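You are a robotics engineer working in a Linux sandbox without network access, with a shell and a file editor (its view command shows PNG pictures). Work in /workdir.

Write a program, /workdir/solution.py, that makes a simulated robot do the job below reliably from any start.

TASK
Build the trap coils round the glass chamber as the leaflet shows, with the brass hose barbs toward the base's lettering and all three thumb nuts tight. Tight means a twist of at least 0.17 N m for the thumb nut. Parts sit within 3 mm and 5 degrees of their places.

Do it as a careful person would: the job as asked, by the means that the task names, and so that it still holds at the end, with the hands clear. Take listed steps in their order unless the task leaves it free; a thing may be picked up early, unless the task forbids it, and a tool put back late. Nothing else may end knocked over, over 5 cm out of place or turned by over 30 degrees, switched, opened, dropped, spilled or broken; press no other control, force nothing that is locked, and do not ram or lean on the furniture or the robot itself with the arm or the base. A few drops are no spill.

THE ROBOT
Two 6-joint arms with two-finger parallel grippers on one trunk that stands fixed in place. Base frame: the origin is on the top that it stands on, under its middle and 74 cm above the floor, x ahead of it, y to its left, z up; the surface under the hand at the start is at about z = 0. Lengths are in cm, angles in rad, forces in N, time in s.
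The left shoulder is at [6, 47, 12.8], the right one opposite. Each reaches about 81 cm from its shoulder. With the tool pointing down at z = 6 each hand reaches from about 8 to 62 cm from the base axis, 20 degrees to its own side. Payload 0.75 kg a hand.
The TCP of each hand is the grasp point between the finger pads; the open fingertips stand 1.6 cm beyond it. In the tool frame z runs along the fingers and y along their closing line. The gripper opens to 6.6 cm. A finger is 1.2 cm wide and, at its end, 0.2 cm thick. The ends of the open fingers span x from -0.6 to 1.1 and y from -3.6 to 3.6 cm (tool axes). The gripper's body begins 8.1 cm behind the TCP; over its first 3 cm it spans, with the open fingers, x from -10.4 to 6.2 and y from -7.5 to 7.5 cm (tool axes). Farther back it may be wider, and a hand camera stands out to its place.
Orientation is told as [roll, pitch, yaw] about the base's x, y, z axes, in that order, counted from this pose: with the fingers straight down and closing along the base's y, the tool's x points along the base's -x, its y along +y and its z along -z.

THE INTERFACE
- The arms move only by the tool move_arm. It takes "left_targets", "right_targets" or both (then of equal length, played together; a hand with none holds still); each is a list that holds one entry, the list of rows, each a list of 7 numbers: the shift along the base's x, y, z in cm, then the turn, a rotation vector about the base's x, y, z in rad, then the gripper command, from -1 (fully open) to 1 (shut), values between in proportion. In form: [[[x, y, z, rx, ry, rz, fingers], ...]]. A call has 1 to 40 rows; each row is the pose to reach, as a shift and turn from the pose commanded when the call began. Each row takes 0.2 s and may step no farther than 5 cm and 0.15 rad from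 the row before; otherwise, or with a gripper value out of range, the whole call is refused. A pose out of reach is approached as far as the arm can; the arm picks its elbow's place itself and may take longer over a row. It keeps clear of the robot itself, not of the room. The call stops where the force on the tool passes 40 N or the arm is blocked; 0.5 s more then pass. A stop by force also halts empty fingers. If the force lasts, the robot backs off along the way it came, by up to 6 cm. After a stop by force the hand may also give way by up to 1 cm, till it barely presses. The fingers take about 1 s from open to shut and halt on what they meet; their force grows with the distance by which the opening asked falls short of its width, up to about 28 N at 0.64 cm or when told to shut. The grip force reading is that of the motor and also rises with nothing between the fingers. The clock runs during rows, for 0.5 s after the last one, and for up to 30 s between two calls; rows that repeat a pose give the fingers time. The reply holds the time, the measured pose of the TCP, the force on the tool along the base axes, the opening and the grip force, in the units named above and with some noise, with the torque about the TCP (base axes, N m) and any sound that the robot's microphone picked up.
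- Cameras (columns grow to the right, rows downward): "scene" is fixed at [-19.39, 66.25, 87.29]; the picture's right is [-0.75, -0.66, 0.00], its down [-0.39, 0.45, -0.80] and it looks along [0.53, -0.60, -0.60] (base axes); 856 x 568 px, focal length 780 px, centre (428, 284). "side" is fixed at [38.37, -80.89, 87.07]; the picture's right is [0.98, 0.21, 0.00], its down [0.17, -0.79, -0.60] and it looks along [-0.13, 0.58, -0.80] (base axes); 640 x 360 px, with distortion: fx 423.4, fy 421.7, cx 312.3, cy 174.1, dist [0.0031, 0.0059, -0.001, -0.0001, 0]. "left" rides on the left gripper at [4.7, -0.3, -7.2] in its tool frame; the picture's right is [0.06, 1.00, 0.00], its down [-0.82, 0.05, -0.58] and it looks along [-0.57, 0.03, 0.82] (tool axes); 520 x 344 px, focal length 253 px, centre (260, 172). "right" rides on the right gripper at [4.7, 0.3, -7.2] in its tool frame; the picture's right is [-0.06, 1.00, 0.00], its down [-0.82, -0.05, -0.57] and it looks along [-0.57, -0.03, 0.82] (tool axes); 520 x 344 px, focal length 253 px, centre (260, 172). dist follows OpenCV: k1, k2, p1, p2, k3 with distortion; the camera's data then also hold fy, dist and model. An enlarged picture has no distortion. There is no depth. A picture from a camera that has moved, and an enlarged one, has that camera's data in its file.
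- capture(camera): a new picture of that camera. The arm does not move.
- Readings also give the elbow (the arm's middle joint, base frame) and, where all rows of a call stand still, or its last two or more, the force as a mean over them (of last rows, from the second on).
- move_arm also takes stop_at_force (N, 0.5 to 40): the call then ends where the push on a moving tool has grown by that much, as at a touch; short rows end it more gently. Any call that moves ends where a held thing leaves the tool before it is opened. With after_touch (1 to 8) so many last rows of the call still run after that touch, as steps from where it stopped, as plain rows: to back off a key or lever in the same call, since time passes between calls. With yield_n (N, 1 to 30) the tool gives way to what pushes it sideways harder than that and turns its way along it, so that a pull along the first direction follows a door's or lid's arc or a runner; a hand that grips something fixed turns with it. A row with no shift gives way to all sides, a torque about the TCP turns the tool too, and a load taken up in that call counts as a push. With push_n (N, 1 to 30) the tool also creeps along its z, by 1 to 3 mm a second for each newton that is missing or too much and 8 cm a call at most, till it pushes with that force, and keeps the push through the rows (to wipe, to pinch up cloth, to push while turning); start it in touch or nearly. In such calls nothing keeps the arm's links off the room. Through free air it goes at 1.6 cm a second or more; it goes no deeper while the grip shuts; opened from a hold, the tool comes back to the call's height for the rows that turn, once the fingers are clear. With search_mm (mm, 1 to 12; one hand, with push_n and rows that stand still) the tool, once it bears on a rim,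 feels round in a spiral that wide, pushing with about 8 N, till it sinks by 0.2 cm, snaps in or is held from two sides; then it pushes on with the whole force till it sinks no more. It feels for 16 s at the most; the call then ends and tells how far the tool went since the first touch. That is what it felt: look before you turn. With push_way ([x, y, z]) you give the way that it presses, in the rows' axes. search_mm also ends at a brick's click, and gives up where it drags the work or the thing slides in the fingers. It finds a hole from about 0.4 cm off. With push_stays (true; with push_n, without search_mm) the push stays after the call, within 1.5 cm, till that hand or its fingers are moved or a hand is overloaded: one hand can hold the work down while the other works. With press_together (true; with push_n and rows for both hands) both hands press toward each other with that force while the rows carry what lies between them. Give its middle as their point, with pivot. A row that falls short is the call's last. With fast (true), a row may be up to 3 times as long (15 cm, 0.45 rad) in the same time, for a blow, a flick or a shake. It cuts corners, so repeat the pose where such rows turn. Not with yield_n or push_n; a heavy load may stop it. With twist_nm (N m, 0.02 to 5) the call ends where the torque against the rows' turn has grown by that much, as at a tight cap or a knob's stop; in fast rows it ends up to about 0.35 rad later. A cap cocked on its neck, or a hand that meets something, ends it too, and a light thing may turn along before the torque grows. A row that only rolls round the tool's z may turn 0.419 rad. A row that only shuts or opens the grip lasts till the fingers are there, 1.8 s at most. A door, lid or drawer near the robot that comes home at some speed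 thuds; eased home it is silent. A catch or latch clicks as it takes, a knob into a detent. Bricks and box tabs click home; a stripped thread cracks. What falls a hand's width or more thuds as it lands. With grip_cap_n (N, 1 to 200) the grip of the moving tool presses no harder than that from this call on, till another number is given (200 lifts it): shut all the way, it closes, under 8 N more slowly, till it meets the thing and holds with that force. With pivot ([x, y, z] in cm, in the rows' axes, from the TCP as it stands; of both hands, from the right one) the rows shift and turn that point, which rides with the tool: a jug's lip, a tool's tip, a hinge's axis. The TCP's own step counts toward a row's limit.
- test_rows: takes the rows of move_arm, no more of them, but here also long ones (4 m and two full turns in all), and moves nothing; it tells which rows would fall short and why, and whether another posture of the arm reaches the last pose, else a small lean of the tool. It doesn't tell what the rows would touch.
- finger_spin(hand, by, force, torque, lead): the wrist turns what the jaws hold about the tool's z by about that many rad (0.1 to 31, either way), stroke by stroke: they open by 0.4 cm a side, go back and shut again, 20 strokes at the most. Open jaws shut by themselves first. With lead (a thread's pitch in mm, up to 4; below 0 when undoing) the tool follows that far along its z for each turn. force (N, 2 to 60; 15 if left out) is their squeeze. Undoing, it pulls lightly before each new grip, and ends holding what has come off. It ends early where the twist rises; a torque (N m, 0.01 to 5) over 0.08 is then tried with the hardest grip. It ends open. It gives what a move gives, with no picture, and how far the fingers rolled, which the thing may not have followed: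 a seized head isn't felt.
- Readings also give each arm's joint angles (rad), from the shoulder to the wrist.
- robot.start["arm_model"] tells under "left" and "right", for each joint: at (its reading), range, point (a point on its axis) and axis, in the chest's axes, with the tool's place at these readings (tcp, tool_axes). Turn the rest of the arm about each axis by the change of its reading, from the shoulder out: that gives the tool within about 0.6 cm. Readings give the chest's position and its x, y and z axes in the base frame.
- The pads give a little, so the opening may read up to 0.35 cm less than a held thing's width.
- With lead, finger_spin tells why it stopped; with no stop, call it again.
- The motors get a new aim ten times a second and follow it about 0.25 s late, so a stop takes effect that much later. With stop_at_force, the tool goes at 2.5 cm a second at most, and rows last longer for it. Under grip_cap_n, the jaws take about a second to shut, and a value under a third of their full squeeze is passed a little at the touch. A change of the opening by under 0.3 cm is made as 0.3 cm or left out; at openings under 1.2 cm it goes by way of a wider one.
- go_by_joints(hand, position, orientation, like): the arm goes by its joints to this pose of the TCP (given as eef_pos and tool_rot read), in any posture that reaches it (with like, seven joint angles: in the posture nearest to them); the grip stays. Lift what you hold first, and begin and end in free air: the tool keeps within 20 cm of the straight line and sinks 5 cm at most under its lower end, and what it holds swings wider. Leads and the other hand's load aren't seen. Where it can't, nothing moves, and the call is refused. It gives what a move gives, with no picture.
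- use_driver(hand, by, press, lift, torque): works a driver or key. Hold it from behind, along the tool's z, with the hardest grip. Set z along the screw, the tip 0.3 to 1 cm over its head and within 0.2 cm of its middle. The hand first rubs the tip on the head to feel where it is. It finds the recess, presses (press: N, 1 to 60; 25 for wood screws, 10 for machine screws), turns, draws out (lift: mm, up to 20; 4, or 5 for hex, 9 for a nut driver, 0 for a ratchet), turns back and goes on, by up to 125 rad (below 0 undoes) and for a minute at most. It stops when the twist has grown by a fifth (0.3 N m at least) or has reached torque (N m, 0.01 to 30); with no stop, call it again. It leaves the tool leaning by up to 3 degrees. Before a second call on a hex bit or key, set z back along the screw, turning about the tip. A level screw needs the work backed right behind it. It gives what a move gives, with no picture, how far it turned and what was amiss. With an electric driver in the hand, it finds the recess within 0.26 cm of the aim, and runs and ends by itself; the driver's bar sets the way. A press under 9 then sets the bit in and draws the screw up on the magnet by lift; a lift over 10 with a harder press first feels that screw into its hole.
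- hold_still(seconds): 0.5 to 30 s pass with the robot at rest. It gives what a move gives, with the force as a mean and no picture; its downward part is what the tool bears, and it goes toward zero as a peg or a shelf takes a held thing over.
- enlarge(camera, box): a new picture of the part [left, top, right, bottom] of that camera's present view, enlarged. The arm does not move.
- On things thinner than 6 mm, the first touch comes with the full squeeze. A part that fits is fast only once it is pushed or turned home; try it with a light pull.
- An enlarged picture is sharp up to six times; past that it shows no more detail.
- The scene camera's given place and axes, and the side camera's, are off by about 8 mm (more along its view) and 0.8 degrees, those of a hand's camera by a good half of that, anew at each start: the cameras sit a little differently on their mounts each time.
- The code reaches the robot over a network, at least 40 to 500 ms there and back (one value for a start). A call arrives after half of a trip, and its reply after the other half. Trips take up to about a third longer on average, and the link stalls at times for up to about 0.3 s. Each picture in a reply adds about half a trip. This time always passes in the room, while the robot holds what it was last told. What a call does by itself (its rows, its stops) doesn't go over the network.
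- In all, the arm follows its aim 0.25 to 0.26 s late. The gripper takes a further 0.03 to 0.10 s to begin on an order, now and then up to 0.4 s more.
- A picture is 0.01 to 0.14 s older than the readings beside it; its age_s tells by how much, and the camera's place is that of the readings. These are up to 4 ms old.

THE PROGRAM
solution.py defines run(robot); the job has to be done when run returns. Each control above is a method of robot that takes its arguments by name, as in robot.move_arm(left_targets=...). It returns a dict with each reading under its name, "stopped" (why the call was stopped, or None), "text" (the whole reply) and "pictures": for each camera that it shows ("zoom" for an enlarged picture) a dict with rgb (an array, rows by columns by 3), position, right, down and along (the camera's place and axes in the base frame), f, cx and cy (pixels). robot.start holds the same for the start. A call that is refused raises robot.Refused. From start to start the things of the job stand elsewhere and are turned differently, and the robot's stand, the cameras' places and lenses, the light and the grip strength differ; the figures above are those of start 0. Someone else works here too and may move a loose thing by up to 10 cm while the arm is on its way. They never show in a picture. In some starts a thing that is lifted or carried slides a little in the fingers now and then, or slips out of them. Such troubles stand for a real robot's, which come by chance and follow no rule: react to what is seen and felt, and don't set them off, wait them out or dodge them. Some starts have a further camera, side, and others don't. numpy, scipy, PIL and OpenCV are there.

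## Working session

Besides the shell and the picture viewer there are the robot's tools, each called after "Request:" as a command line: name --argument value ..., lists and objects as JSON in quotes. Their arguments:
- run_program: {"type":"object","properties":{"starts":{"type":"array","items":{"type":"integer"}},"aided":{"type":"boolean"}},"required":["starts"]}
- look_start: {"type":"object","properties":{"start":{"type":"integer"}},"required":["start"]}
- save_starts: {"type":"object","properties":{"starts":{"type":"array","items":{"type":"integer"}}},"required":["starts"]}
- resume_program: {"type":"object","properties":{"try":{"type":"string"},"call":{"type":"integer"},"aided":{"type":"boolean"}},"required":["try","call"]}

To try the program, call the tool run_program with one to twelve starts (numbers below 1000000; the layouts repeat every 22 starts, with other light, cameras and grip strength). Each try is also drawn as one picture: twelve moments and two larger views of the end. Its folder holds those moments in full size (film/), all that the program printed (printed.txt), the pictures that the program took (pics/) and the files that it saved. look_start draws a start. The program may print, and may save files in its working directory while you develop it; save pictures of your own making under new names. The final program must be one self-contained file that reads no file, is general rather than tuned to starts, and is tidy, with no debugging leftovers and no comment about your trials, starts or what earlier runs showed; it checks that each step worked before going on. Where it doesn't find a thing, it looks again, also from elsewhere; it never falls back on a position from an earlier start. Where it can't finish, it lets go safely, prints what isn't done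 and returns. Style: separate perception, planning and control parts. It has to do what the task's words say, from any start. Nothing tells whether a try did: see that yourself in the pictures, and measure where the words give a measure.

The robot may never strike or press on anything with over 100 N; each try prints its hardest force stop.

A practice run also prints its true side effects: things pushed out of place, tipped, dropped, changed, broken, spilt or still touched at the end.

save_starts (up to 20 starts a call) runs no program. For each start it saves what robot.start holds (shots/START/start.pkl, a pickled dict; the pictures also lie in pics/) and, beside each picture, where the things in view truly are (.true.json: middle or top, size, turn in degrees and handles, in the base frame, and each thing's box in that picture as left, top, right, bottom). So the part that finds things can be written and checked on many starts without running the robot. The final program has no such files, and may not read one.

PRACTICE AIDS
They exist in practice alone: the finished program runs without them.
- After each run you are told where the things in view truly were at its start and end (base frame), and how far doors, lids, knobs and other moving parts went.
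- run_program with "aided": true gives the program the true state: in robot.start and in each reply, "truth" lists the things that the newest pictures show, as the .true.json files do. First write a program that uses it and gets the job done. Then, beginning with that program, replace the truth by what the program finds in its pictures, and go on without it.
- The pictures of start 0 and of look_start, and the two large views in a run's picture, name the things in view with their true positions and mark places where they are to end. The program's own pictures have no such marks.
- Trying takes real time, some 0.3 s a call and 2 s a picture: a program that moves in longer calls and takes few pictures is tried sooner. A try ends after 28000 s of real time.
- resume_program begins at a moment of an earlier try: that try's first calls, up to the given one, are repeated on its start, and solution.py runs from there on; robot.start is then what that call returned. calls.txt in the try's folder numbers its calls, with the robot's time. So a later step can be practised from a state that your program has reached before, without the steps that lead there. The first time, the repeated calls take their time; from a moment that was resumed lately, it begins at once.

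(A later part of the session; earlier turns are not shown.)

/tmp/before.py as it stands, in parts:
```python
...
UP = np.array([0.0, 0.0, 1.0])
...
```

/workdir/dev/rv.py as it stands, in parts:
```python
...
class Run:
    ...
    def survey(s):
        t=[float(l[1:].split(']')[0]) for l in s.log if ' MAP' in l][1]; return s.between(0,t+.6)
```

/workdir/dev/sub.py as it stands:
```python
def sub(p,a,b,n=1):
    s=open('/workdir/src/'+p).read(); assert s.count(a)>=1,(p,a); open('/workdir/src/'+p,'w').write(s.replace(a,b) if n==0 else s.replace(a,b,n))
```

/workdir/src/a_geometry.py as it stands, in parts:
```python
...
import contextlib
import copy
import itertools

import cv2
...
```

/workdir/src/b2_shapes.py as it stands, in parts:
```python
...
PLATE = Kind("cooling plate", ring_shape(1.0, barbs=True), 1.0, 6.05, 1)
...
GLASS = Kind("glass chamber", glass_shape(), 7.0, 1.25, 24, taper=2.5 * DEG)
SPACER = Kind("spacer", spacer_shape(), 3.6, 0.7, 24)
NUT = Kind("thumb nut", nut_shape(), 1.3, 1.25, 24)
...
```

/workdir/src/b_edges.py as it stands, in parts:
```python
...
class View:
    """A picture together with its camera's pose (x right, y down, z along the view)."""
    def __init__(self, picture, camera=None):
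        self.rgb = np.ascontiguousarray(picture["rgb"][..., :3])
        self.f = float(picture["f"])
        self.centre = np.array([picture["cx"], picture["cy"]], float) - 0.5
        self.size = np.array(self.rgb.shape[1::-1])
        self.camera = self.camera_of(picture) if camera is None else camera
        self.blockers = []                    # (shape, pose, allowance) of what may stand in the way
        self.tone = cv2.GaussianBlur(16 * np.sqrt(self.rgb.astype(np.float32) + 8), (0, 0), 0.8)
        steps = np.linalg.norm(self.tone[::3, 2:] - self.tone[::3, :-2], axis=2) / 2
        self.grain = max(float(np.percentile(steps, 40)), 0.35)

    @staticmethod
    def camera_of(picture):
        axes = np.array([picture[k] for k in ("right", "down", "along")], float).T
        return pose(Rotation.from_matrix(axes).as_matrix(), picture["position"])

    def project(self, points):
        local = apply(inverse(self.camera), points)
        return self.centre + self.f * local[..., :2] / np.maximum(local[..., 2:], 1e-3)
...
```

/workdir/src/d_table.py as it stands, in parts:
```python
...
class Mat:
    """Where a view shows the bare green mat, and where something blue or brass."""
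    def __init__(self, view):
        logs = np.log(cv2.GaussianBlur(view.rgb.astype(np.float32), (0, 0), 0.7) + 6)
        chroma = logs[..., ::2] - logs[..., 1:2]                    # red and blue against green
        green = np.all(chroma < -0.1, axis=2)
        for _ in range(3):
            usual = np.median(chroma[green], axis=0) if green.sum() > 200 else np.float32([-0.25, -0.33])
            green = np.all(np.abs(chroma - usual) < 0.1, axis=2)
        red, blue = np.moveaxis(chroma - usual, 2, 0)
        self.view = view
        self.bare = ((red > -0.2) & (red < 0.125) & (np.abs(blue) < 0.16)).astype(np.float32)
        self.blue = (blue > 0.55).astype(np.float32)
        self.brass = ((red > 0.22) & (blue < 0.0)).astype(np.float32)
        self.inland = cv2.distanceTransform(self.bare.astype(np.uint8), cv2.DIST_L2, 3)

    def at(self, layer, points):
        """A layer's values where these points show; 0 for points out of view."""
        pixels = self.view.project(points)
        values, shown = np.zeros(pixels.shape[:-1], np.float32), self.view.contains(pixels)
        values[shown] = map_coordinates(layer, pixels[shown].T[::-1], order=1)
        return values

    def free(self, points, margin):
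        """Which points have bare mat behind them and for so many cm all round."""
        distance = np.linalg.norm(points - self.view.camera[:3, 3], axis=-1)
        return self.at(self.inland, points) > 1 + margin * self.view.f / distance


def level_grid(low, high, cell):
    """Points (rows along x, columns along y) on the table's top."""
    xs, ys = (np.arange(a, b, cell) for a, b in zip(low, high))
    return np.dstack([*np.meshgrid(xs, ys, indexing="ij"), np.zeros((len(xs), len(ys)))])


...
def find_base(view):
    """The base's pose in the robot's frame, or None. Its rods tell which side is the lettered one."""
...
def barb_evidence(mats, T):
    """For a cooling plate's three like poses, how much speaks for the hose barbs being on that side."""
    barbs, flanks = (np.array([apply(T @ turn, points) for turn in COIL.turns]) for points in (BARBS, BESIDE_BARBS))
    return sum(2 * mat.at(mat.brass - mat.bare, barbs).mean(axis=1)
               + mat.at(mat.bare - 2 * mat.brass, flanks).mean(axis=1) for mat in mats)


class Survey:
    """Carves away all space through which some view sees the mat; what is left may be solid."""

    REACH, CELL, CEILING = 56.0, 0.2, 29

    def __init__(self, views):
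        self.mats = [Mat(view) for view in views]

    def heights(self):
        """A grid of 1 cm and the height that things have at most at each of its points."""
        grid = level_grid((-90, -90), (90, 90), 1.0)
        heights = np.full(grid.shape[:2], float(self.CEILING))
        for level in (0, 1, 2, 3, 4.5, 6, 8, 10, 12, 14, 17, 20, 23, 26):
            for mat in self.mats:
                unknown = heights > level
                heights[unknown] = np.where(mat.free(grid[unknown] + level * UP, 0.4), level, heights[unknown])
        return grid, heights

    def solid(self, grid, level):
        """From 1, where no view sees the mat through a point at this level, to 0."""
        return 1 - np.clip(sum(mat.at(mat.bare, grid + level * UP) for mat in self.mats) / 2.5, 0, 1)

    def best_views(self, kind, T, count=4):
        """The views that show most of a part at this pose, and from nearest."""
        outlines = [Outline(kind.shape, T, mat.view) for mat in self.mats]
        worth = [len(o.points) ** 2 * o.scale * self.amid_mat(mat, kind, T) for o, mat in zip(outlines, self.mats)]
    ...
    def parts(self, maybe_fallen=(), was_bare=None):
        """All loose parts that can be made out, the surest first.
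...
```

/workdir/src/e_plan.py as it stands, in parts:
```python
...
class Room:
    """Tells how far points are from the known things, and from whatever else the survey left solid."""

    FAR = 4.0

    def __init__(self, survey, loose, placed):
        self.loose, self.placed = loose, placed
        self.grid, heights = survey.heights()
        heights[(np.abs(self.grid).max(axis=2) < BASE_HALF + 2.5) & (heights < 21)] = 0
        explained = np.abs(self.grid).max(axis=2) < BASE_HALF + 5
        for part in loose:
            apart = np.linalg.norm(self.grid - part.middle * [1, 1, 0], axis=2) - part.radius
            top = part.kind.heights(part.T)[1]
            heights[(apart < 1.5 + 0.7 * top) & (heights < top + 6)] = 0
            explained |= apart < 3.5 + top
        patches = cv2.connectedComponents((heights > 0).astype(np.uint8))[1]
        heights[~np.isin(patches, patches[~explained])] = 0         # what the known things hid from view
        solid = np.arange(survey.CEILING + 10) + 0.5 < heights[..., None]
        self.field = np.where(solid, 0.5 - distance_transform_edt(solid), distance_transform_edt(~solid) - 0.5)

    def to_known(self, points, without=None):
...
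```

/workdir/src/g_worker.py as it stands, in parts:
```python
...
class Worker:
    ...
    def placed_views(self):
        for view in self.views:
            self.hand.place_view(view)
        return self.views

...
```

```bash
cd /workdir && cat src/f_hand.py src/h_task.py
```

```text
# ======================================================================================
# CONTROL
# ======================================================================================
class Trouble(Exception):
    """Something did not go as it should; the step may be tried again."""


class Stopped(Trouble):
    """A move ended early: on a force, on a twist, or because the held part was lost."""


class Lag:
    """Learns, with a Kalman filter, by how much the soft joints trail their aim.

    The state holds the error of the commanded pose as the program reckons it (turn in tool axes,
    shift), each joint's friction, four terms for the arm's weight and a slow drift of each joint.
    """

    FRICTION = np.array([4.6, 10.5, 7.6, 3.1, 4.2, 3.8]) * 1e-3
    WEIGHT = np.array([-13.5, -11.8, -10.6, -2.9]) * 1e-3
    SCATTER = spread(0.001, 0.05)

    def __init__(self, arm):
        self.arm = arm
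        self.state = np.r_[np.zeros(6), self.FRICTION, self.WEIGHT, np.zeros(6)]
        self.covariance = np.diag(np.r_[np.zeros(6), 0.3 * self.FRICTION, 0.3 * self.WEIGHT, np.zeros(6)] ** 2)
        self.doubt_command(0.012, 0.4)

    def doubt_command(self, turn, shift):
        self.covariance[:6], self.covariance[:, :6] = 0, 0
        self.covariance[:6, :6] = spread(turn, shift)

    def doubt_load(self):
        self.covariance[16:, 16:] += np.diag(np.array([0, 3, 3, 1, 1, 0]) ** 2 * 1e-6)

    @staticmethod
    def terms(q, way):
        weight = np.zeros((6, 4))
        weight[[1, 1, 2, 4], range(4)] = np.sin([q[1], q[1] + q[2], q[1] + q[2], q[1] + q[2] + q[4]])
        return np.hstack([np.diag(way), weight, np.eye(6)])

    def lead(self, q, way=np.zeros(6)):
        """What to add to the aim so that joints that turn this way (+1, 0, -1) arrive at q."""
        return self.terms(q, way) @ self.state[6:]

    def learn(self, aim, before, after, way):
        """Takes in one move through free air; returns the correction of the commanded pose."""
        self.state[16:] *= 0.93
        self.covariance[16:] *= 0.93
        self.covariance[:, 16:] *= 0.93
        self.covariance[16:, 16:] += np.eye(6) * 0.0007 ** 2
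        by_pose = np.linalg.inv(self.arm.slopes(after))
        by_pose[:, :3] = by_pose[:, :3] @ self.arm.tool(after)[:3, :3]
        H = np.hstack([-by_pose, self.terms(after, way)])
        surprise = aim - after - H @ self.state
        telling = (np.abs(way) == 1) & (((after - before) * way > 7e-4) | (surprise * way > 0))
        if telling.any():
            noise = (by_pose @ self.SCATTER @ by_pose.T + np.eye(6) * 0.002 ** 2)[np.ix_(telling, telling)]
            H, surprise = H[telling], surprise[telling]
            weight = np.linalg.inv(H @ self.covariance @ H.T + noise)
            gain = self.covariance @ H.T @ weight / max(1.0, surprise @ weight @ surprise / 14)
            self.state = self.state + gain @ surprise
            self.covariance = self.covariance - gain @ H @ self.covariance
        correction, self.state[:6] = self.state[:6].copy(), 0
        return correction


class Hand:
    """Moves one arm in the kit's frame and works its gripper and its camera."""

    FULL_OPENING = 6.6

    def __init__(self, robot, side, stand):
        self.robot, self.side = robot, side
        self.nominal = Arm(robot.start, side)
        self.calibration = Calibration(self.nominal, robot.start, stand)
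        self.lag, self.fingers = Lag(self.nominal), -1.0
        self.resume(robot.start)

    # ---- readings
    def take(self, reply):
        self.reply = reply
        self.read = self.nominal.joints(self.nominal.read_pose(reply), strict=False)
        self.width = float(reply[self.side + "_gripper_width"])

    def resume(self, reply):
        """Takes a reply after which the commanded pose is known only roughly."""
        self.take(reply)
        self.command = self.nominal.tool(self.read + self.lag.lead(self.read))
        self.lag.doubt_command(0.012, 0.4)

    @property
    def arm(self):
        return self.nominal.standing(self.calibration.stand)

    @property
    def q(self):
        return self.read + self.calibration.offsets

    @property
    def tool(self):
        return self.arm.tool(self.q)

    def view(self, picture):
        self.read = self.calibration.read_joints(picture)
        view = View(picture)
        view.read, view.fingers = self.read, finger_shape(self.width)
        return self.place_view(view)

    def place_view(self, view):
        """Sets a view's camera, and the fingers before it, where the calibration now has them."""
        view.camera = self.calibration.camera(view.read)
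        view.blockers = [(view.fingers, self.arm.tool(view.read + self.calibration.offsets), 0.1)]
        return view

    def look(self):
        return self.view(self.robot.capture(camera=self.side)["pictures"][self.side])

    def look_closer(self, whole, points, most=5.0):
        """An enlarged view that just holds these points."""
        box = framing(whole, points, most)
        return self.view(self.robot.enlarge(camera=self.side, box=box)["pictures"]["zoom"])

    # ---- moves
    def targets(self, poses):
        rows = [np.r_[T[:3, 3] - self.command[:3, 3], log_rot(T[:3, :3] @ self.command[:3, :3].T), self.fingers]
                for T in poses]
        return {self.side + "_targets": [np.array(rows).tolist()]}

    def clear_of_itself(self, path):
        """Whether the robot would let the arm follow these joint waypoints without meeting its own body."""
        reads = np.vstack([np.linspace(self.q, path[0], 8)[1:], path[1:]]) - self.calibration.offsets
        poses = [self.nominal.tool(read + self.lag.lead(read)) for read in reads]
        return "robot's body" not in self.robot.test_rows(**self.targets(poses))["text"]

    def send(self, poses, row_turn=0.14, **options):
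        """Commands these poses of the tool (in the robot's frame), in as many calls as that takes."""
        poses = within_row_limits(self.command, poses, row_turn)
        for first in range(0, len(poses), 40):
            self.take(self.robot.move_arm(**self.targets(poses[first:first + 40]), **options))
            self.command = poses[:first + 40][-1]
            if self.reply["stopped"]:
                self.command = self.nominal.tool(self.read)
                self.lag.doubt_command(0.01, 0.4)
                raise Stopped(self.reply["stopped"])
            short = np.linalg.norm(difference(self.command, self.nominal.tool(self.read))[3:])
            if short > 5 or "out of reach" in self.reply["text"]:
                self.resume(self.reply)
                raise Trouble(f"the {self.side} arm has fallen short of its aim")

    def drive(self, reads, ways, free):
        """Takes the joints through these readings against their friction, then lets them rest."""
        before = self.read
        aims = [read + self.lag.lead(read, way) for read, way in zip(reads, ways)]
        self.send([self.nominal.tool(aim) for aim in aims + [aims[-1], reads[-1] + self.lag.lead(reads[-1])]])
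        if free:
            correction = self.lag.learn(aims[-1], before, self.read, ways[-1])
            self.command = shifted(self.command @ pose(exp_rot(correction[:3])), correction[3:])

    def follow(self, path, speed=14.0, free=True):
        """Runs along joint waypoints, easing in and out; speed is in cm/s."""
        path = np.array([self.q] + list(path))
        tools = [self.arm.tool(q) for q in path]
        steps = [difference(a, b) for a, b in zip(tools, tools[1:])]
        rows = np.cumsum([0] + [max(np.linalg.norm(s[3:]) / (0.2 * speed), np.linalg.norm(s[:3]) / 0.12, 1e-6)
                                for s in steps])
        ramp = [0.12, 0.3, 0.6] if rows[-1] > 2.1 else [0.3] if rows[-1] > 0.7 else []
        marks = np.cumsum(ramp + [1.0] * max(int(np.ceil(rows[-1] - 2 * sum(ramp))), 1) + ramp[::-1])
        qs = np.array([np.interp(marks * rows[-1] / marks[-1], rows, column) for column in path.T]).T
        ways = [np.zeros(6)]
        for move in np.diff(np.vstack([self.q, qs]), axis=0):
            ways.append(np.clip(ways[-1] + move / 0.003, -1, 1))
        self.drive(qs - self.calibration.offsets, [np.trunc(way) for way in ways[1:]], free)

    def straight(self, T, speed=8.0, free=True):
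        self.follow([self.arm.joints(step, strict=False) for step in between(self.tool, T, 8)], speed, free)

    def miss(self, T, focus, tolerance):
        """The tool's turn and the focus point's shift still to go to T, in units of the tolerance."""
        now = self.tool
        return np.r_[log_rot(T[:3, :3] @ now[:3, :3].T), apply(T, focus) - apply(now, focus)] / tolerance

    def nudge(self, T, focus, tolerance, free=True):
        """One small step toward T, made with as few joints as will do."""
        slopes = self.arm.slopes(self.q)
        slopes[3:] += np.cross(slopes[:3].T, self.tool[:3, :3] @ focus).T
        step = fewest_joints(slopes / tolerance[:, None], self.miss(T, focus, tolerance))
        if np.abs(step).max() > 0.06:
            return self.straight(T, 4.0, free)
        count = int(np.ceil(np.abs(step).max() / 0.008))
        self.drive([self.read + step * (k + 1) / count for k in range(count)], [np.sign(step)] * count, free)

    def settle(self, T, focus, tolerance, tries=14):
        """Nudges the tool till it is at T; focus is the point that matters, in the tool's frame."""
        for attempt in range(tries + 1):
            miss = self.miss(T, focus, tolerance)
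            if max(np.hypot(*miss[:2]), abs(miss[2]), np.hypot(*miss[3:5]), abs(miss[5])) < 1 + attempt / 20:
                return True
            if attempt < tries:
                self.nudge(T, focus, tolerance)
        return False

    def roll(self, angle, step=0.34, **options):
        """Turns the wrist alone; positive is clockwise as seen from behind the tool."""
        count = int(np.ceil(abs(angle) / step)) or 1
        turns = [self.command @ upright(0, 0, 0, angle * (k + 1) / count) for k in range(count)]
        self.send(turns + turns[-1:] * 2, row_turn=0.35, **options)

    @property
    def twist(self):
        """The torque against a clockwise roll, the wrist's own friction included."""
        return -float(np.array(self.reply[self.side + "_moment"]) @ self.nominal.tool(self.read)[:3, 2])

    def open_to(self, width):
        self.fingers = float(np.clip(1 - 2 * width / self.FULL_OPENING, -1, 1))
        self.send([self.command] * 3)
        self.lag.doubt_load()

    def shut(self, force):
        self.fingers = 1.0
        self.send([self.command] * 6, grip_cap_n=force)
        self.lag.doubt_load()


def limits(tilt, yaw, aside, height):
    """A tolerance for settling: degrees of tilt and of yaw, cm sideways and in height."""
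    return np.array([tilt * DEG, tilt * DEG, yaw * DEG, aside, aside, height])


def within_row_limits(start, poses, row_turn):
    rows = []
    for T in poses:
        step = difference(start, T)
        rows += between(start, T, int(max(np.linalg.norm(step[:3]) / row_turn, np.linalg.norm(step[3:]) / 4.5)) + 1)
        start = T
    return rows


def fewest_joints(slopes, error):
    """A joint step that removes the error, moving as few joints as it can: each adds scatter."""
    best, lowest = None, np.inf
    scatter = np.sum((slopes * 0.0012) ** 2, axis=0) + 0.03
    for chosen in itertools.product((False, True), repeat=6):
        chosen = np.array(chosen)
        if chosen.any():
            step = np.zeros(6)
            step[chosen] = np.linalg.lstsq(slopes[:, chosen], error, rcond=1e-3)[0]
            cost = np.sum((slopes @ step - error) ** 2) + 0.4 * scatter[chosen].sum()
            if cost < lowest:
                best, lowest = step, cost
    return best


def framing(view, points, most):
    """A box of the view's own proportions round these points, enlarged by most at the most."""
    pixels = np.clip(view.project(points) + 0.5, 0, view.size)
    low, high = pixels.min(axis=0), pixels.max(axis=0)
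    half = view.size / 2 * np.clip(np.max((high - low) / view.size), 1 / most, 1)
    middle = np.clip((low + high) / 2, half, view.size - half)
    return [float(v) for v in np.r_[middle - half, middle + half]]


# ======================================================================================
# THE TASK
# ======================================================================================
def locate_robot(robot):
    """The pose of the robot's frame in the frame of the kit's base."""
    for picture in pictures_of_the_table(robot):
        base = find_base(View(picture))
        if base is not None:
            return inverse(base)
    raise Trouble("the kit's base is nowhere to be seen")


def pictures_of_the_table(robot):
    """The fixed cameras' pictures and then, only if they are asked for, the hands' from all round."""
    for camera in ("scene", "side"):
        if camera in robot.start["pictures"]:
            yield robot.start["pictures"][camera]
    for side in ("right", "left"):
        worker = Worker(robot, side, np.eye(4))
        first = worker.hand.q
        for q in list(worker.planner.sweep()):
            worker.travel(q)
            picture = robot.capture(camera=side)["pictures"][side]
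            worker.travel(first)
            yield picture


class Build:
    """Works through the leaflet. The arm nearer to the base builds; the other hands it far parts."""

    TRIES = 9
    AWKWARD = 3.0                           # a plan that costs more is worth a change of grip or of hands

    def __init__(self, robot, steps):
        stand = locate_robot(robot)
        workers = [Worker(robot, side, stand) for side in ("right", "left")]
        self.main, self.helper = sorted(workers, key=lambda worker: np.linalg.norm(worker.planner.shoulder))
        self.steps, self.placed, self.loose = steps, [], []
        self.room = self.first_room = None
        self.misses = []                    # places at which a close look did not find what the survey had

    # ---- knowing the table
    def get_to_know(self, worker):
        """Looks round from above, then calibrates the arm from as near the base as is safe."""
        worker.look_round()
        for sights in (2, 7):
            worker.calibrate(sights)
            if worker is self.main:
                self.find_parts()
            self.map_room()

    def find_parts(self, maybe_fallen=()):
        """Lists the loose parts, after another look at any cooling plate whose hose barbs are in doubt."""
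        was_bare = self.first_room and self.first_room.is_bare
        survey = Survey(self.main.placed_views())
        parts = survey.parts(maybe_fallen, was_bare)
        doubtful = [part for part in parts if part.kind is PLATE and not survey.shows_barbs(part)]
        for part in doubtful:
            self.main.look_again(part)
        if doubtful:
            parts = Survey(self.main.placed_views()).parts(maybe_fallen, was_bare)
        for part in parts:
            part.support -= 0.15 * sum(np.linalg.norm(part.middle - place) < 2 for place in self.misses)
        self.loose = sorted(parts, key=lambda part: -part.support)

    def map_room(self):
        survey = Survey(self.main.placed_views() + self.helper.placed_views())
        self.room = self.main.room = self.helper.room = Room(survey, self.loose, self.placed)

    def wanted(self, kind):
        return sum(seat.kind is kind for seat in self.steps) - sum(part.kind is kind for part in self.placed)

    def candidates(self, kind):
        """Of the loose parts of a kind that are still wanted, those that are nearest to upright."""
        parts = [part for part in self.loose if part.kind is kind][:self.wanted(kind)]
        if not parts:
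            raise Trouble(f"no {kind.name} is to be seen on the table")
        return [part for part in parts if part.quarters == min(other.quarters for other in parts)]

    # ---- one step of the leaflet
    def plan_for(self, kind, planning):
        """The best of the main arm's plans for a part of this kind, which is first moved if that helps."""
        plan = cheapest(map(planning, self.candidates(kind)))
        if plan is None or plan.cost > self.AWKWARD:
            self.relay(kind, plan.cost - 1.0 if plan else np.inf)
            plan = cheapest(map(planning, self.candidates(kind)))
        if plan is None:
            raise Trouble(f"there is no free way to take a {kind.name}")
        return plan

    def relay(self, kind, to_beat):
        """Sets a part down where it is easier to take, if that can be done for less than to_beat."""
        parts, workers = self.candidates(kind), [self.main]
        if any(self.helper.planner.distance_to(part) < self.main.planner.distance_to(part) for part in parts):
            workers.append(self.helper)
            if not self.helper.hand.calibration.sights:
                self.main.park()
                self.get_to_know(self.helper)
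                self.helper.park()
        doers = {worker.planner.to_easy_spot(part, self.main.planner): worker for worker in workers for part in parts}
        plan = cheapest(doers)
        if plan is None or plan.cost > to_beat:
            return
        if doers[plan] is self.helper:
            self.main.park()
        doers[plan].move(plan)
        if doers[plan] is self.helper:
            self.helper.park()

    def fill(self, seat):
        """Takes a part, which is first stood up if it has fallen over, and stacks it."""
        for _ in range(self.candidates(seat.kind)[0].quarters):
            self.main.move(self.plan_for(seat.kind, self.main.planner.toward_upright))
        plan = self.plan_for(seat.kind, lambda part: self.main.planner.to_seat(part, seat))
        self.main.take(plan)
        self.main.stack(seat, plan.end)

    def recover(self, seat, attempt):
        """Frees the hands and looks at everything afresh; tells whether the seat is filled after all."""
        for worker in (self.helper, self.main):
            worker.back_off(self.main.planner)
        if self.main.finds_filled(seat):
            return True
        self.main.look_round(twist=(0, 8, -8)[attempt % 3] * DEG)
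        self.find_parts(maybe_fallen=[kind for kind in (GLASS, SPACER, NUT) if self.wanted(kind)])
        self.map_room()
        return False

    def do_step(self, seat):
        """Fills a seat, beginning afresh after each trouble."""
        troubled = False
        for attempt in range(self.TRIES):
            try:
                if not (troubled and self.recover(seat, attempt - 1)):
                    self.fill(seat)
                return
            except Trouble as trouble:
                print(f"{seat.name}: {trouble}")
                troubled = not isinstance(trouble, Misjudged)
                if isinstance(trouble, Missing):
                    self.misses.append(trouble.place)
        raise Trouble(f"the {seat.name} could not be placed")

    def insist(self, action, seat):
        """Does something to a nut on its rod, beginning again from above after a trouble."""
        for _ in range(3):
            try:
                return action(seat)
            except Trouble as trouble:
                print(f"{seat.name}: {trouble}")
                self.main.back_off(self.main.planner)
        raise Trouble(f"{seat.name} could not be turned home")

    def carry_out(self, still_to_do):
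        """Stacks all parts and then tightens the nuts, striking off what is done."""
        self.get_to_know(self.main)
        self.first_room = self.room
        for seat in self.steps:
            self.do_step(seat)
            if seat.kind is NUT:
                self.insist(self.main.run_down, seat)
            self.placed.append(Part(seat.kind, seat.T))
            still_to_do.remove(f"place the {seat.name}")
        for seat in self.steps:
            if seat.kind is NUT:
                nut = self.placed.pop(-3)
                twist = self.insist(self.main.tighten, seat)
                self.placed.append(nut)
                print(f"{seat.name}: twist {twist:.2f} N m")
                if twist >= TIGHT:
                    still_to_do.remove(f"tighten {seat.name}")

    def clear_hands(self):
        for worker in (self.helper, self.main):
            for _ in range(3):
                try:
                    worker.back_off(self.main.planner)
                    break
                except Exception as trouble:
                    print(f"clearing the {worker.hand.side} hand: {trouble}")


def run(robot):
    """Builds the stack, gets the hands clear and prints what is not done."""
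    steps = leaflet_steps()
    still_to_do = ([f"place the {seat.name}" for seat in steps]
                   + [f"tighten {seat.name}" for seat in steps if seat.kind is NUT])
    build = None
    try:
        build = Build(robot, steps)
        build.carry_out(still_to_do)
    except Exception as trouble:            # whatever went wrong, the hands still have to get clear
        print(f"Stopping: {trouble}")
    if build:
        build.clear_hands()
    print("Not done: " + "; ".join(still_to_do) if still_to_do else "The stack is built and its three nuts are tight.")
```

```bash
cd /workdir && cat src/g_worker.py
```

```text
FINGERTIPS = np.array([0.0, 0.0, 1.0])      # in the tool's frame
STROKE = 2.85                               # the wrist rolls so far to either side
TIGHT = 0.17                                # N m


def lowest_tip(tool):
    return apply(tool, [(-0.25, 0, 1.6), (0.85, 0, 1.6)])[:, 2].min()


class Missing(Trouble):
    """A close look does not find a part that the survey had."""

    def __init__(self, part):
        super().__init__(f"the {part.kind.name} is not where it was seen")
        self.place = part.middle


class Misjudged(Trouble):
    """A close look has put right what was known of a part; the rest of the table is as it was."""


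class Worker:
    """One arm's skills: to look round, to take a part, to set it down, to stack it, to turn a nut."""

    def __init__(self, robot, side, stand):
        self.hand = Hand(robot, side, stand)
        self.room, self.views = None, []
        self.part, self.held = None, None           # the part in the fingers and its pose in the tool's frame

    @property
    def planner(self):
        return Planner(self.hand.calibration, self.room, self.hand.clear_of_itself)

    # ---- getting about
    def travel(self, q):
        planner = self.planner
        points = planner.outside(self.hand.width, 2.0)
        if self.part:
            points = np.vstack([points, apply(self.held, self.part.kind.shape.points[::4])])
        self.hand.follow(planner.route(self.hand.q, q, points, self.part), 12.0 if self.part else 18.0)

    def travel_to(self, T):
        q = self.hand.arm.joints(T, margin=0.0)
        if q is None:
            raise Trouble("the place is out of reach")
        self.travel(q)

    def rise(self, height, speed=5.0, free=True):
        path = self.planner.ascent(self.hand.q, self.hand.tool[2, 3] + height, np.inf, np.zeros((1, 3)))
        self.hand.follow(path[1:], speed, free)

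    def park(self):
        self.travel(self.planner.resting())

    # ---- looking
    def look_round(self, twist=0.0):
        self.hand.open_to(Hand.FULL_OPENING)
        self.views = []
        for q in list(self.planner.sweep(twist)):
            self.travel(q)
            self.views.append(self.hand.look())

    def look_again(self, part):
        """Adds a view from above a part, and an enlargement of it, to those of the round."""
        q = self.planner.overhead(part.middle)
        if q is not None:
            self.travel(q)
            whole = self.hand.look()
            self.views += [whole, self.hand.look_closer(whole, apply(part.T, 1.5 * part.kind.shape.points))]

    def calibrate(self, count):
        """Looks at the base from so many sides to learn where the hand and its camera truly are."""
        hand, viewpoints = self.hand, self.planner.viewpoints(3 * UP)
        for _ in range(count + 4):
            if count == 0 or not viewpoints:
                break
            self.travel(viewpoints.pop(self.planner.most_telling(viewpoints, hand.q))[0])
            whole = hand.look()
            close = hand.look_closer(whole, 1.15 * BASE.points)
            fit = sight_base([whole, close], hand.calibration.doubt(whole.read), self.stacked())
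            self.views.append(whole)
            if fit.support > (0.55 if self.stacked() else 0.6) and fit.count > 250:
                hand.calibration.add(whole.read, inverse(whole.camera) @ fit.T, 4 * fit.covariance)
                count -= 1
        if count > 1:
            raise Trouble(f"the {hand.side} hand's camera does not make out the base")

    def placed_views(self):
        for view in self.views:
            self.hand.place_view(view)
        return self.views

    def closer(self, whole, kind, T):
        """An enlargement round a part, and with it the whole view unless the hand has crept on since."""
        around = apply(T, kind.middle + 1.25 * (kind.shape.points - kind.middle))
        close = self.hand.look_closer(whole, around, 2.2 if kind is NUT else 3.0)
        close.blockers = whole.blockers
        return [whole, close] if np.linalg.norm(difference(whole.camera, close.camera)[3:]) < 0.025 else [close]

    def stacked(self):
        """The parts on the base that a camera does not see through."""
        return [part for part in (self.room.placed if self.room else []) if part.kind is not GLASS]

    def stack_in_the_way(self, view):
        view.blockers += [(BASE, np.eye(4), -0.03)] + [(part.kind.shape, part.T, -0.03) for part in self.stacked()]
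        return view

    def locate(self, part, T, reach):
        """The pose, turned like T, of a part that should rest on the table near T."""
        kind, whole = part.kind, self.stack_in_the_way(self.hand.look())
        near = on_table(kind, find_near(kind, whole, T, reach).T)
        views = self.closer(whole, kind, near)
        fit = fit_flat_or_leaning(kind, views, near, 0.25)
        if credit(kind, fit) < LEAST_SUPPORT:
            raise Missing(part)
        flipped = other_way_up(views, fit) if kind is NUT and quarters_of(T) != 1 else None
        if flipped:
            part.T = on_table(kind, flipped.T)
            raise Misjudged(f"the {kind.name} lies the other way up")
        return on_table(kind, fit.T if kind.ring else turned_like(fit.T, T))

    def look_at_held(self):
        """Measures how the part sits in the fingers; returns the view."""
        kind, whole = self.part.kind, self.stack_in_the_way(self.hand.look())
        T = self.hand.tool @ self.held
        fit = fit_held(kind, self.closer(whole, kind, T), T, self.hand.tool)
        if credit(kind, fit) < LEAST_SUPPORT or not self.holding():
            raise Trouble(f"the {kind.name} does not sit in the fingers as it should")
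        self.held = inverse(self.hand.tool) @ fit.T
        return whole

    def look_at_stacked(self, kind, T, lifts=(0, 0.4, 0.9)):
        whole = self.stack_in_the_way(self.hand.look())
        return fit_stacked(kind, self.closer(whole, kind, T), T, lifts)

    def base_as_seen(self, view):
        """The base's pose as a view past the held part shows it: the calibration's last small error."""
        view.blockers = [entry for entry in view.blockers if entry[0] is not BASE]
        view.blockers.append((self.part.kind.shape, self.hand.tool @ self.held, 0.1))
        fit = sight_base([view], self.hand.calibration.doubt(view.read) / 4)
        return fit.T if fit.support > 0.6 and fit.count > 60 else np.eye(4)

    # ---- taking and letting go
    def holding(self):
        return bool(self.part) and -0.3 < self.hand.width - HANDLING[self.part.kind].width < 0.25

    def take(self, plan):
        """Looks at the part from two heights, grips it, lifts it and measures how it sits in the fingers."""
        hand, part, kind, grip = self.hand, plan.part, plan.part.kind, plan.grip.T
        hand.open_to(HANDLING[kind].opening)
        self.travel_to(shifted(plan.start @ grip, Planner.LOOK_FROM * UP))
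        T = self.locate(part, plan.start, 1.5)
        above = kind.heights(T)[1] + 0.8 - lowest_tip(T @ grip)
        hand.straight(shifted(T @ grip, above * UP))
        hand.settle(shifted(T @ grip, above * UP), FINGERTIPS, limits(1, 1.5, 0.12, 0.3))
        part.T = T = self.locate(part, T, 0.6)
        self.close_on(part, T, grip)
        self.rise(4.0)
        self.look_at_held()
        self.room.loose.remove(part)

    def close_on(self, part, T, grip):
        hand = self.hand
        hand.straight(shifted(T @ grip, 0.15 * UP), 4.0)
        hand.settle(T @ grip, FINGERTIPS, limits(0.8, 1.2, 0.08, 0.08), tries=8)
        self.part, self.held = part, inverse(hand.tool) @ T
        hand.shut(HANDLING[part.kind].force)
        if not self.holding():
            raise Trouble(f"the fingers closed to {hand.width:.1f} cm, which is not the {part.kind.name}'s width")

    def let_go(self):
        """Opens the fingers a little and draws them off the part."""
        kind = self.part.kind
        depth = kind.heights(self.hand.tool @ self.held)[1] - lowest_tip(self.hand.tool)
        self.hand.open_to(HANDLING[kind].release)
        self.part = None
        self.rise(max(depth, 0) + 3.0, 4.0)

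    def level(self, T):
        """The pose T for the held part; a round part keeps the turn that it has in the fingers."""
        return T if self.part.kind.ring else turned_like(T, self.hand.tool @ self.held)

    def set_down(self, end):
        """Sets the held part on the mat."""
        hand, part = self.hand, self.part
        self.travel_to(shifted(end, 2.0 * UP) @ inverse(self.held))
        with contextlib.suppress(Trouble):          # a part that is not made out has to be put down all the same
            self.look_at_held()
        end = self.level(end)
        hand.settle(shifted(end, 0.5 * UP) @ inverse(self.held), self.held[:3, 3], limits(1, 3, 0.3, 0.15))
        hand.nudge(shifted(end, -0.1 * UP) @ inverse(self.held), self.held[:3, 3], limits(2, 3, 0.15, 0.1), free=False)
        part.T = on_table(part.kind, hand.tool @ self.held)
        self.let_go()
        self.room.loose.insert(0, part)
        self.confirm(part)

    def confirm(self, part):
        self.travel_to(self.planner.over(part.kind, part.T))
        part.T = self.locate(part, part.T, 1.5)

    def move(self, plan):
        self.take(plan)
        self.set_down(plan.end)

    def back_off(self, other):
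        """Gets clear after a trouble: sets down what is still held, and goes to rest."""
        hand = self.hand
        if self.holding():
            if np.abs((hand.tool @ self.held)[:2, 3]).max() < BASE_HALF:
                self.rise(max(ROD_TOP + 1.5 - (hand.tool @ self.held)[2, 3], 1.0), 3.0, free=False)
            if self.part in self.room.loose:
                self.room.loose.remove(self.part)
            end = self.planner.put_away(self.part, self.held, other)
            if end is not None:
                self.set_down(end)
        if hand.fingers > 0.9 and hand.width > 0.2:
            hand.open_to(hand.width + 0.9)
        self.part = None
        if hand.tool[2, 3] < Planner.HIGH - 4:
            self.rise(3.0, 4.0, free=False)
        if np.abs(hand.q - self.planner.resting()).max() > 0.1 and self.views:
            self.park()

    # ---- stacking
    def enter(self, seat, end):
        """Starts the held part onto its rods or into the socket; returns end as it is now seen."""
        hand, aligned = self.hand, limits(0.6, 0.4 if seat.kind.ring else 3, 0.05, 0.15)
        clear = max([seat.entry] + [part.T[2, 3] + part.kind.height for part in self.room.placed]) + 1.4
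        self.travel_to(at_height(end, clear) @ inverse(self.held))
        for aside in ((0, 0), (0, 0), (0.08, 0), (-0.04, 0.07), (-0.04, -0.07)):
            seen = self.level(self.base_as_seen(self.look_at_held()) @ end)
            hover = shifted(at_height(seen, seat.entry + 0.35), (*aside, 0))
            hand.settle(hover @ inverse(self.held), self.held[:3, 3], aligned)
            inside = at_height(hover, seat.entry - 0.8) @ inverse(self.held)
            for _ in range(2):
                hand.nudge(inside, self.held[:3, 3], limits(3, 1, 0.06, 0.1), free=False)
                if (hand.tool @ self.held)[2, 3] < seat.entry - 0.45:
                    break
            self.look_at_held()
            entered = hand.tool @ self.held
            if entered[2, 3] < seat.entry - 0.4 and tilt_of(entered) < 4 * DEG:
                return seen
            self.rise(seat.entry + 0.9 - entered[2, 3], 3.0, free=False)
        raise Trouble(f"the {seat.kind.name} does not go in")

    def lower(self, end):
        """Slides the held part down to end, in short steps so that a jam is felt early."""
        hand, jams = self.hand, 0
        while jams < 3:
            height = (hand.tool @ self.held)[2, 3]
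            if height < end[2, 3] + 0.2:
                return
            goal = at_height(end, max(height - 2.5, end[2, 3]))
            hand.straight(goal @ inverse(self.held), 4.0, free=False)
            jams += (hand.tool @ self.held)[2, 3] > goal[2, 3] + 0.2

    def stack(self, seat, end):
        """Puts the held part in its seat, lets go and looks whether it sits there."""
        self.lower(self.enter(seat, end))
        self.let_go()
        fit = self.look_at_stacked(seat.kind, shifted(end, -seat.let_go * UP))
        if not seat.is_filled_by(fit):
            raise Trouble(f"the {seat.kind.name} has not come to rest in its place")

    def finds_filled(self, seat):
        self.hand.open_to(Hand.FULL_OPENING)
        self.travel_to(self.planner.over(seat.kind, seat.T))
        return seat.is_filled_by(self.look_at_stacked(seat.kind, seat.T))

    # ---- turning nuts
    def reach_round_nut(self, seat, height, roll, middle):
        """Puts the open fingers round a nut on its rod, with the wrist at this roll; returns the nut's height."""
        hand = self.hand
        goal = self.planner.over_nut(at_height(seat.T, height), roll, middle)
        if np.linalg.norm(hand.tool[:3, 3] - goal[:3, 3]) > 1.0:
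            hand.open_to(HANDLING[NUT].release)
            self.travel_to(shifted(goal, 2.5 * UP))
            hand.settle(shifted(goal, 1.8 * UP), FINGERTIPS, limits(1, 5, 0.12, 0.3))
        else:
            hand.roll(roll - hand.q[5])
        fit = self.look_at_stacked(NUT, at_height(seat.T, height), (0, -0.3, 0.3))
        if fit.support < LEAST_SUPPORT:
            raise Trouble("there is no thumb nut on the rod")
        hand.settle(self.planner.over_nut(fit.T, roll, middle), FINGERTIPS, limits(0.8, 5, 0.06, 0.08), tries=8)
        return fit.T[2, 3]

    def run_down(self, seat):
        """Spins a nut down its thread till it meets the plate; the last strokes are slow and firmly gripped."""
        hand, heights = self.hand, [seat.T[2, 3] + seat.let_go]
        for _ in range(14):
            heights.append(self.reach_round_nut(seat, heights[-1], -STROKE, 0.0))
            near = heights[-1] < seat.T[2, 3] + 0.2
            hand.shut(200 if near else 10)
            try:
                hand.roll(2 * STROKE, 0.15 if near else 0.34, twist_nm=0.11)
                met = len(heights) > 3 and heights[-1] > heights[-3] - 0.04
            except Stopped:
                met = True
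            hand.open_to(HANDLING[NUT].release)
            if met and near:
                return self.rise(4.0)
        raise Trouble("the thumb nut does not run down its thread")

    def tighten(self, seat):
        """Turns a seated nut with the hardest grip till it is well past tight; returns the twist reached."""
        hand, best = self.hand, 0.0
        for _ in range(4):
            self.reach_round_nut(seat, seat.T[2, 3], -1.0, 0.1)
            friction = np.mean([self.turn_a_little() for _ in range(6)][1:])
            self.reach_round_nut(seat, seat.T[2, 3], hand.q[5], 0.25)
            hand.shut(200)
            twists = [0.0, 0.0]
            for _ in range(13):                     # the fingers' hold comes and goes as they slip over the knurl
                twists = sorted(twists + [self.turn_a_little() - friction])
                if twists[-2] > TIGHT + 0.1 or abs(apply(inverse(hand.tool), seat.T[:3, 3])[0] - 0.25) > 0.35:
                    break
            hand.open_to(HANDLING[NUT].release)
            best = max(best, np.mean(twists[-2:]))
            if best > TIGHT + 0.04:
                break
        self.rise(4.0)
        return best

    def turn_a_little(self):
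        self.hand.roll(0.085)
        return self.hand.twist
```

```bash
cd /workdir && for s in 202 303 909 20 21 1010; do echo "== $s"; cat runs/033_start$s/printed.txt; done; ls runs/033_start202 runs/033_start202/film
```

```text
== 202
upper coil: the coil is not where it was seen
thumb nut 1: stopped in row 8 (right hand): the held thing left the tool; the commanded pose is now the measured one
thumb nut 2: stopped in row 10 (right hand): the held thing left the tool; the commanded pose is now the measured one
thumb nut 3: there is no free way to take a thumb nut
thumb nut 3: there is no free way to take a thumb nut
thumb nut 3: there is no free way to take a thumb nut
thumb nut 3: stopped in row 25 (right hand): the held thing left the tool; the commanded pose is now the measured one
thumb nut 3: the thumb nut lies the other way up
thumb nut 1: twist 0.23 N m
thumb nut 2: twist 0.21 N m
thumb nut 3: twist 0.27 N m
The stack is built and its three nuts are tight.
== 303
glass chamber: stopped in row 8 (right hand): the held thing left the tool; the commanded pose is now the measured one
glass chamber: stopped in row 8 (right hand): the held thing left the tool; the commanded pose is now the measured one
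thumb nut 3: stopped in row 8 (right hand): the held thing left the tool; the commanded pose is now the measured one
thumb nut 3: stopped in row 8 (right hand): the held thing left the tool; the commanded pose is now the measured one
thumb nut 3: the thumb nut lies the other way up
thumb nut 1: twist 0.28 N m
thumb nut 2: twist 0.31 N m
thumb nut 3: twist 0.30 N m
The stack is built and its three nuts are tight.
== 909
upper coil: stopped in row 10 (right hand): the held thing left the tool; the commanded pose is now the measured one
thumb nut 1: the thumb nut is not where it was seen
thumb nut 3: stopped in row 9 (right hand): the held thing left the tool; the commanded pose is now the measured one
thumb nut 3: stopped in row 10 (right hand): the held thing left the tool; the commanded pose is now the measured one
thumb nut 3: the thumb nut lies the other way up
thumb nut 1: twist 0.34 N m
thumb nut 2: twist 0.33 N m
thumb nut 3: twist 0.32 N m
The stack is built and its three nuts are tight.
== 20
lower coil: the coil is not where it was seen
thumb nut 1: twist 0.29 N m
thumb nut 2: twist 0.26 N m
thumb nut 3: twist 0.27 N m
The stack is built and its three nuts are tight.
== 21
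lower coil: the coil is not where it was seen
thumb nut 1: twist 0.31 N m
thumb nut 2: twist 0.29 N m
thumb nut 3: twist 0.28 N m
The stack is built and its three nuts are tight.
== 1010
thumb nut 1: twist 0.25 N m
thumb nut 2: twist 0.26 N m
thumb nut 3: twist 0.30 N m
The stack is built and its three nuts are tight.
runs/033_start202:
calls.txt
film
film.png
pics
printed.txt
solution.py

runs/033_start202/film:
00_0s.png
01_55s.png
02_138s.png
03_218s.png
04_341s.png
05_534s.png
06_822s.png
07_1021s.png
08_1257s.png
09_1552s.png
10_2011s.png
11_2405s.png
```

View /workdir/runs/033_start202/film.png

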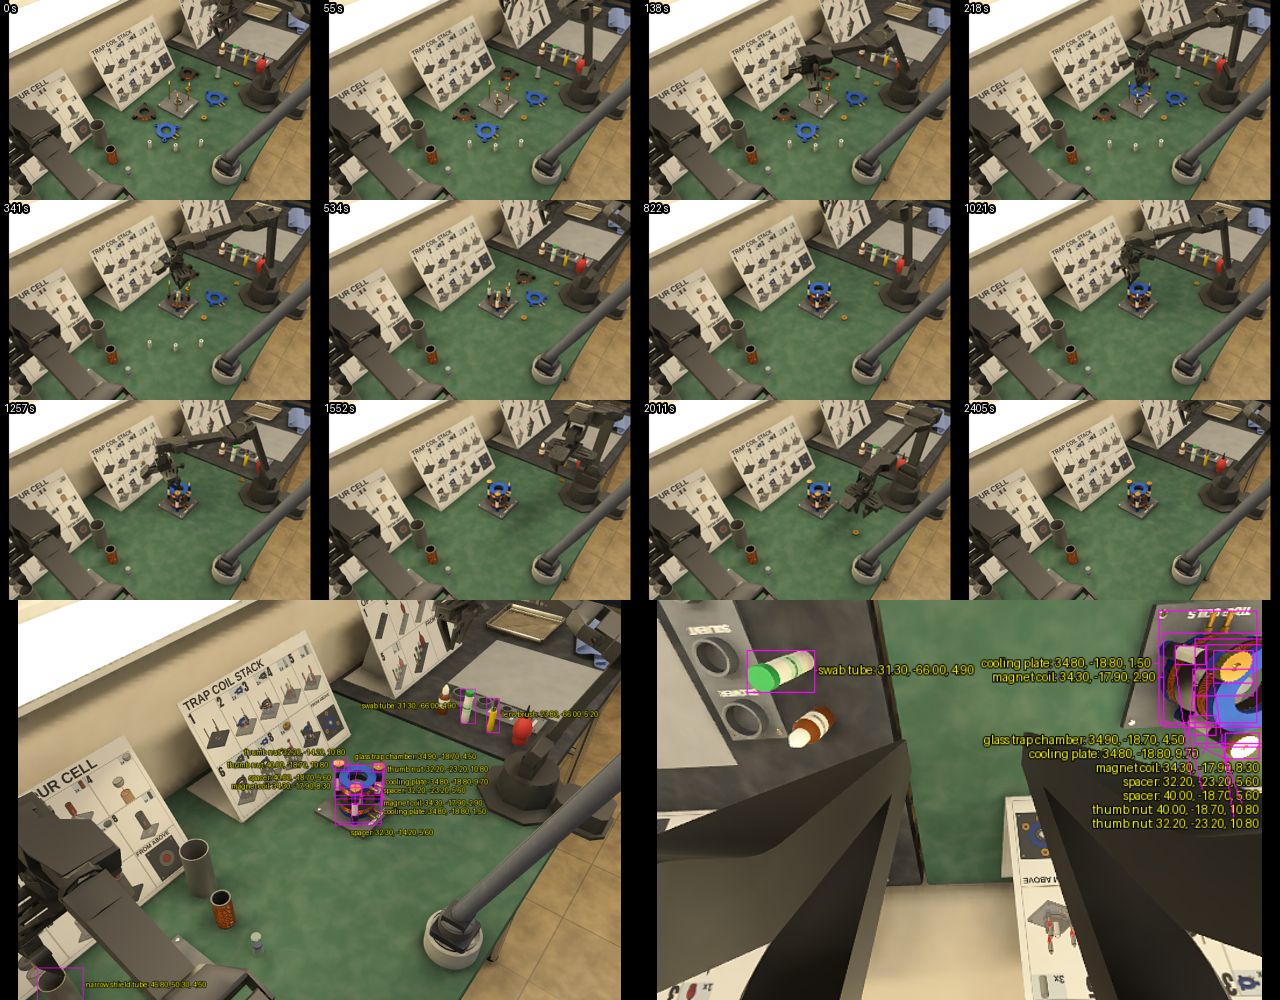

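```bash
cd /workdir && cat dev/sub.py && cat > /tmp/ref.py <<'EOF'
exec(open('/workdir/dev/rv.py').read())
res={}
for n in ('032_start55','032_start44'):
    r=Run(n); vs=r.survey(); s=Survey(vs); ps=s.parts()
    room=Room(s,ps,[]) if sys.argv[1]=='old' else Room(vs,ps,[])
    ps2=s.parts([GLASS,SPACER,NUT],room.is_bare)
    res[n]=(room.field,[p.T for p in ps],[p.T for p in ps2],find_base(View(r.start['pictures']['scene'])),[barb_evidence(s.mats,p.T) for p in ps if p.kind is PLATE])
pickle.dump(res,open(f'/tmp/ref_{sys.argv[1]}.pkl','wb'))
EOF
python3 /tmp/ref.py old; cat dev/lib.py
cat > /tmp/e.py <<'EOF'
exec(open('/workdir/dev/sub.py').read())
sub('a_geometry','import copy\n','import copy\nimport functools\n')
sub('b_edges','''        self.blockers = []                    # (shape, pose, allowance) of what may stand in the way
        self.tone = cv2.GaussianBlur(16 * np.sqrt(self.rgb.astype(np.float32) + 8), (0, 0), 0.8)
        steps = np.linalg.norm(self.tone[::3, 2:] - self.tone[::3, :-2], axis=2) / 2
        self.grain = max(float(np.percentile(steps, 40)), 0.35)
''','''        self.blockers = []                    # (shape, pose, allowance) of what may stand in the way

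    @functools.cached_property
    def tone(self):
        """The smoothed picture, on a scale on which light and dark parts have about the same grain."""
        return cv2.GaussianBlur(16 * np.sqrt(self.rgb.astype(np.float32) + 8), (0, 0), 0.8)

    @functools.cached_property
    def grain(self):
        steps = np.linalg.norm(self.tone[::3, 2:] - self.tone[::3, :-2], axis=2) / 2
        return max(float(np.percentile(steps, 40)), 0.35)
''')
sub('d_table','''(np.abs(blue) < 0.16)).astype(np.float32)
        self.blue = (blue > 0.55).astype(np.float32)
        self.brass = ((red > 0.22) & (blue < 0.0)).astype(np.float32)
        self.inland = cv2.distanceTransform(self.bare.astype(np.uint8), cv2.DIST_L2, 3)
''','''(np.abs(blue) < 0.16)).astype(np.int8)
        self.blue = (blue > 0.55).astype(np.int8)
        self.brass = ((red > 0.22) & (blue < 0.0)).astype(np.int8)

    @functools.cached_property
    def inland(self):
        """For each pixel, how far it is from the nearest one that shows something other than mat."""
        return cv2.distanceTransform(self.bare.astype(np.uint8), cv2.DIST_L2, 3)
''')
sub('d_table','pixels[shown].T[::-1], order=1)','pixels[shown].T[::-1], output=np.float32, order=1)')
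sub('d_table','''class Survey:
    """Carves away all space through which some view sees the mat; what is left may be solid."""

    REACH, CELL, CEILING = 56.0, 0.2, 29

    def __init__(self, views):
        self.mats = [Mat(view) for view in views]

    def heights(self):
        """A grid of 1 cm and the height that things have at most at each of its points."""
        grid = level_grid((-90, -90), (90, 90), 1.0)
        heights = np.full(grid.shape[:2], float(self.CEILING))
        for level in (0, 1, 2, 3, 4.5, 6, 8, 10, 12, 14, 17, 20, 23, 26):
            for mat in self.mats:
                unknown = heights > level
                heights[unknown] = np.where(mat.free(grid[unknown] + level * UP, 0.4), level, heights[unknown])
        return grid, heights
''','''def carved_heights(views, grid, ceiling):
    """How high things are at most at the grid's points: all space through which a view sees the mat is free."""
    heights = np.full(grid.shape[:2], float(ceiling))
    for mat in map(Mat, views):
        for level in (0, 1, 2, 3, 4.5, 6, 8, 10, 12, 14, 17, 20, 23, 26):
            unknown = heights > level
            heights[unknown] = np.where(mat.free(grid[unknown] + level * UP, 0.4), level, heights[unknown])
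    return heights


class Survey:
    """Finds the loose parts in the space through which no view sees the mat."""

    REACH, CELL = 56.0, 0.2

    def __init__(self, views):
        self.mats = [Mat(view) for view in views]
''')
sub('e_plan','''and from whatever else the survey left solid."""

    FAR = 4.0

    def __init__(self, survey, loose, placed):
        self.loose, self.placed = loose, placed
        self.grid, heights = survey.heights()
''','''and from whatever else the views leave solid."""

    FAR, CEILING = 4.0, 29

    def __init__(self, views, loose, placed):
        self.loose, self.placed = loose, placed
        self.grid = level_grid((-90, -90), (90, 90), 1.0)
        heights = carved_heights(views, self.grid, self.CEILING)
''')
sub('e_plan','''        solid = np.arange(survey.CEILING + 10) + 0.5 < heights[..., None]
        self.field = np.where(solid, 0.5 - distance_transform_edt(solid), distance_transform_edt(~solid) - 0.5)
''','''        solid = np.arange(self.CEILING + 10) + 0.5 < heights[..., None]
        inward, outward = (distance_transform_edt(space).astype(np.float32) for space in (solid, ~solid))
        self.field = np.where(solid, 0.5 - inward, outward - 0.5)
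''')
sub('h_task','''        survey = Survey(self.main.placed_views() + self.helper.placed_views())
        self.room = self.main.room = self.helper.room = Room(survey, self.loose, self.placed)''','''        views = self.main.placed_views() + self.helper.placed_views()
        self.room = self.main.room = self.helper.room = Room(views, self.loose, self.placed)''')
EOF
python3 /tmp/e.py; grep -n "Survey\|Room(" src/*.py | head -20
```

```text
def sub(p,a,b,n=1):
    s=open('/workdir/src/'+p).read(); assert s.count(a)>=1,(p,a); open('/workdir/src/'+p,'w').write(s.replace(a,b) if n==0 else s.replace(a,b,n))
import glob, pickle, sys, time
for _f in sorted(glob.glob('/workdir/src/[a-z]_*.py')+glob.glob('/workdir/src/[a-z][0-9]_*.py'),key=lambda f:(f.split('/')[-1][0],f.split('/')[-1][1].replace('_','0'))):
    exec(compile(open(_f).read(),_f,'exec'))
np.set_printoptions(precision=2,suppress=True,linewidth=170)
src/d_table.py:210:class Survey:
src/h_task.py:55:        survey = Survey(self.main.placed_views())
src/h_task.py:61:            parts = Survey(self.main.placed_views()).parts(maybe_fallen, was_bare)
src/h_task.py:67:        survey = Survey(self.main.placed_views() + self.helper.placed_views())
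src/h_task.py:68:        self.room = self.main.room = self.helper.room = Room(survey, self.loose, self.placed)Traceback (most recent call last):
  File "/tmp/e.py", line 2, in <module>
    sub('a_geometry','import copy\n','import copy\nimport functools\n')
    ~~~^^^^^^^^^^^^^^^^^^^^^^^^^^^^^^^^^^^^^^^^^^^^^^^^^^^^^^^^^^^^^^^^
  File "<string>", line 2, in sub
FileNotFoundError: [Errno 2] No such file or directory: '/workdir/src/a_geometry'
```

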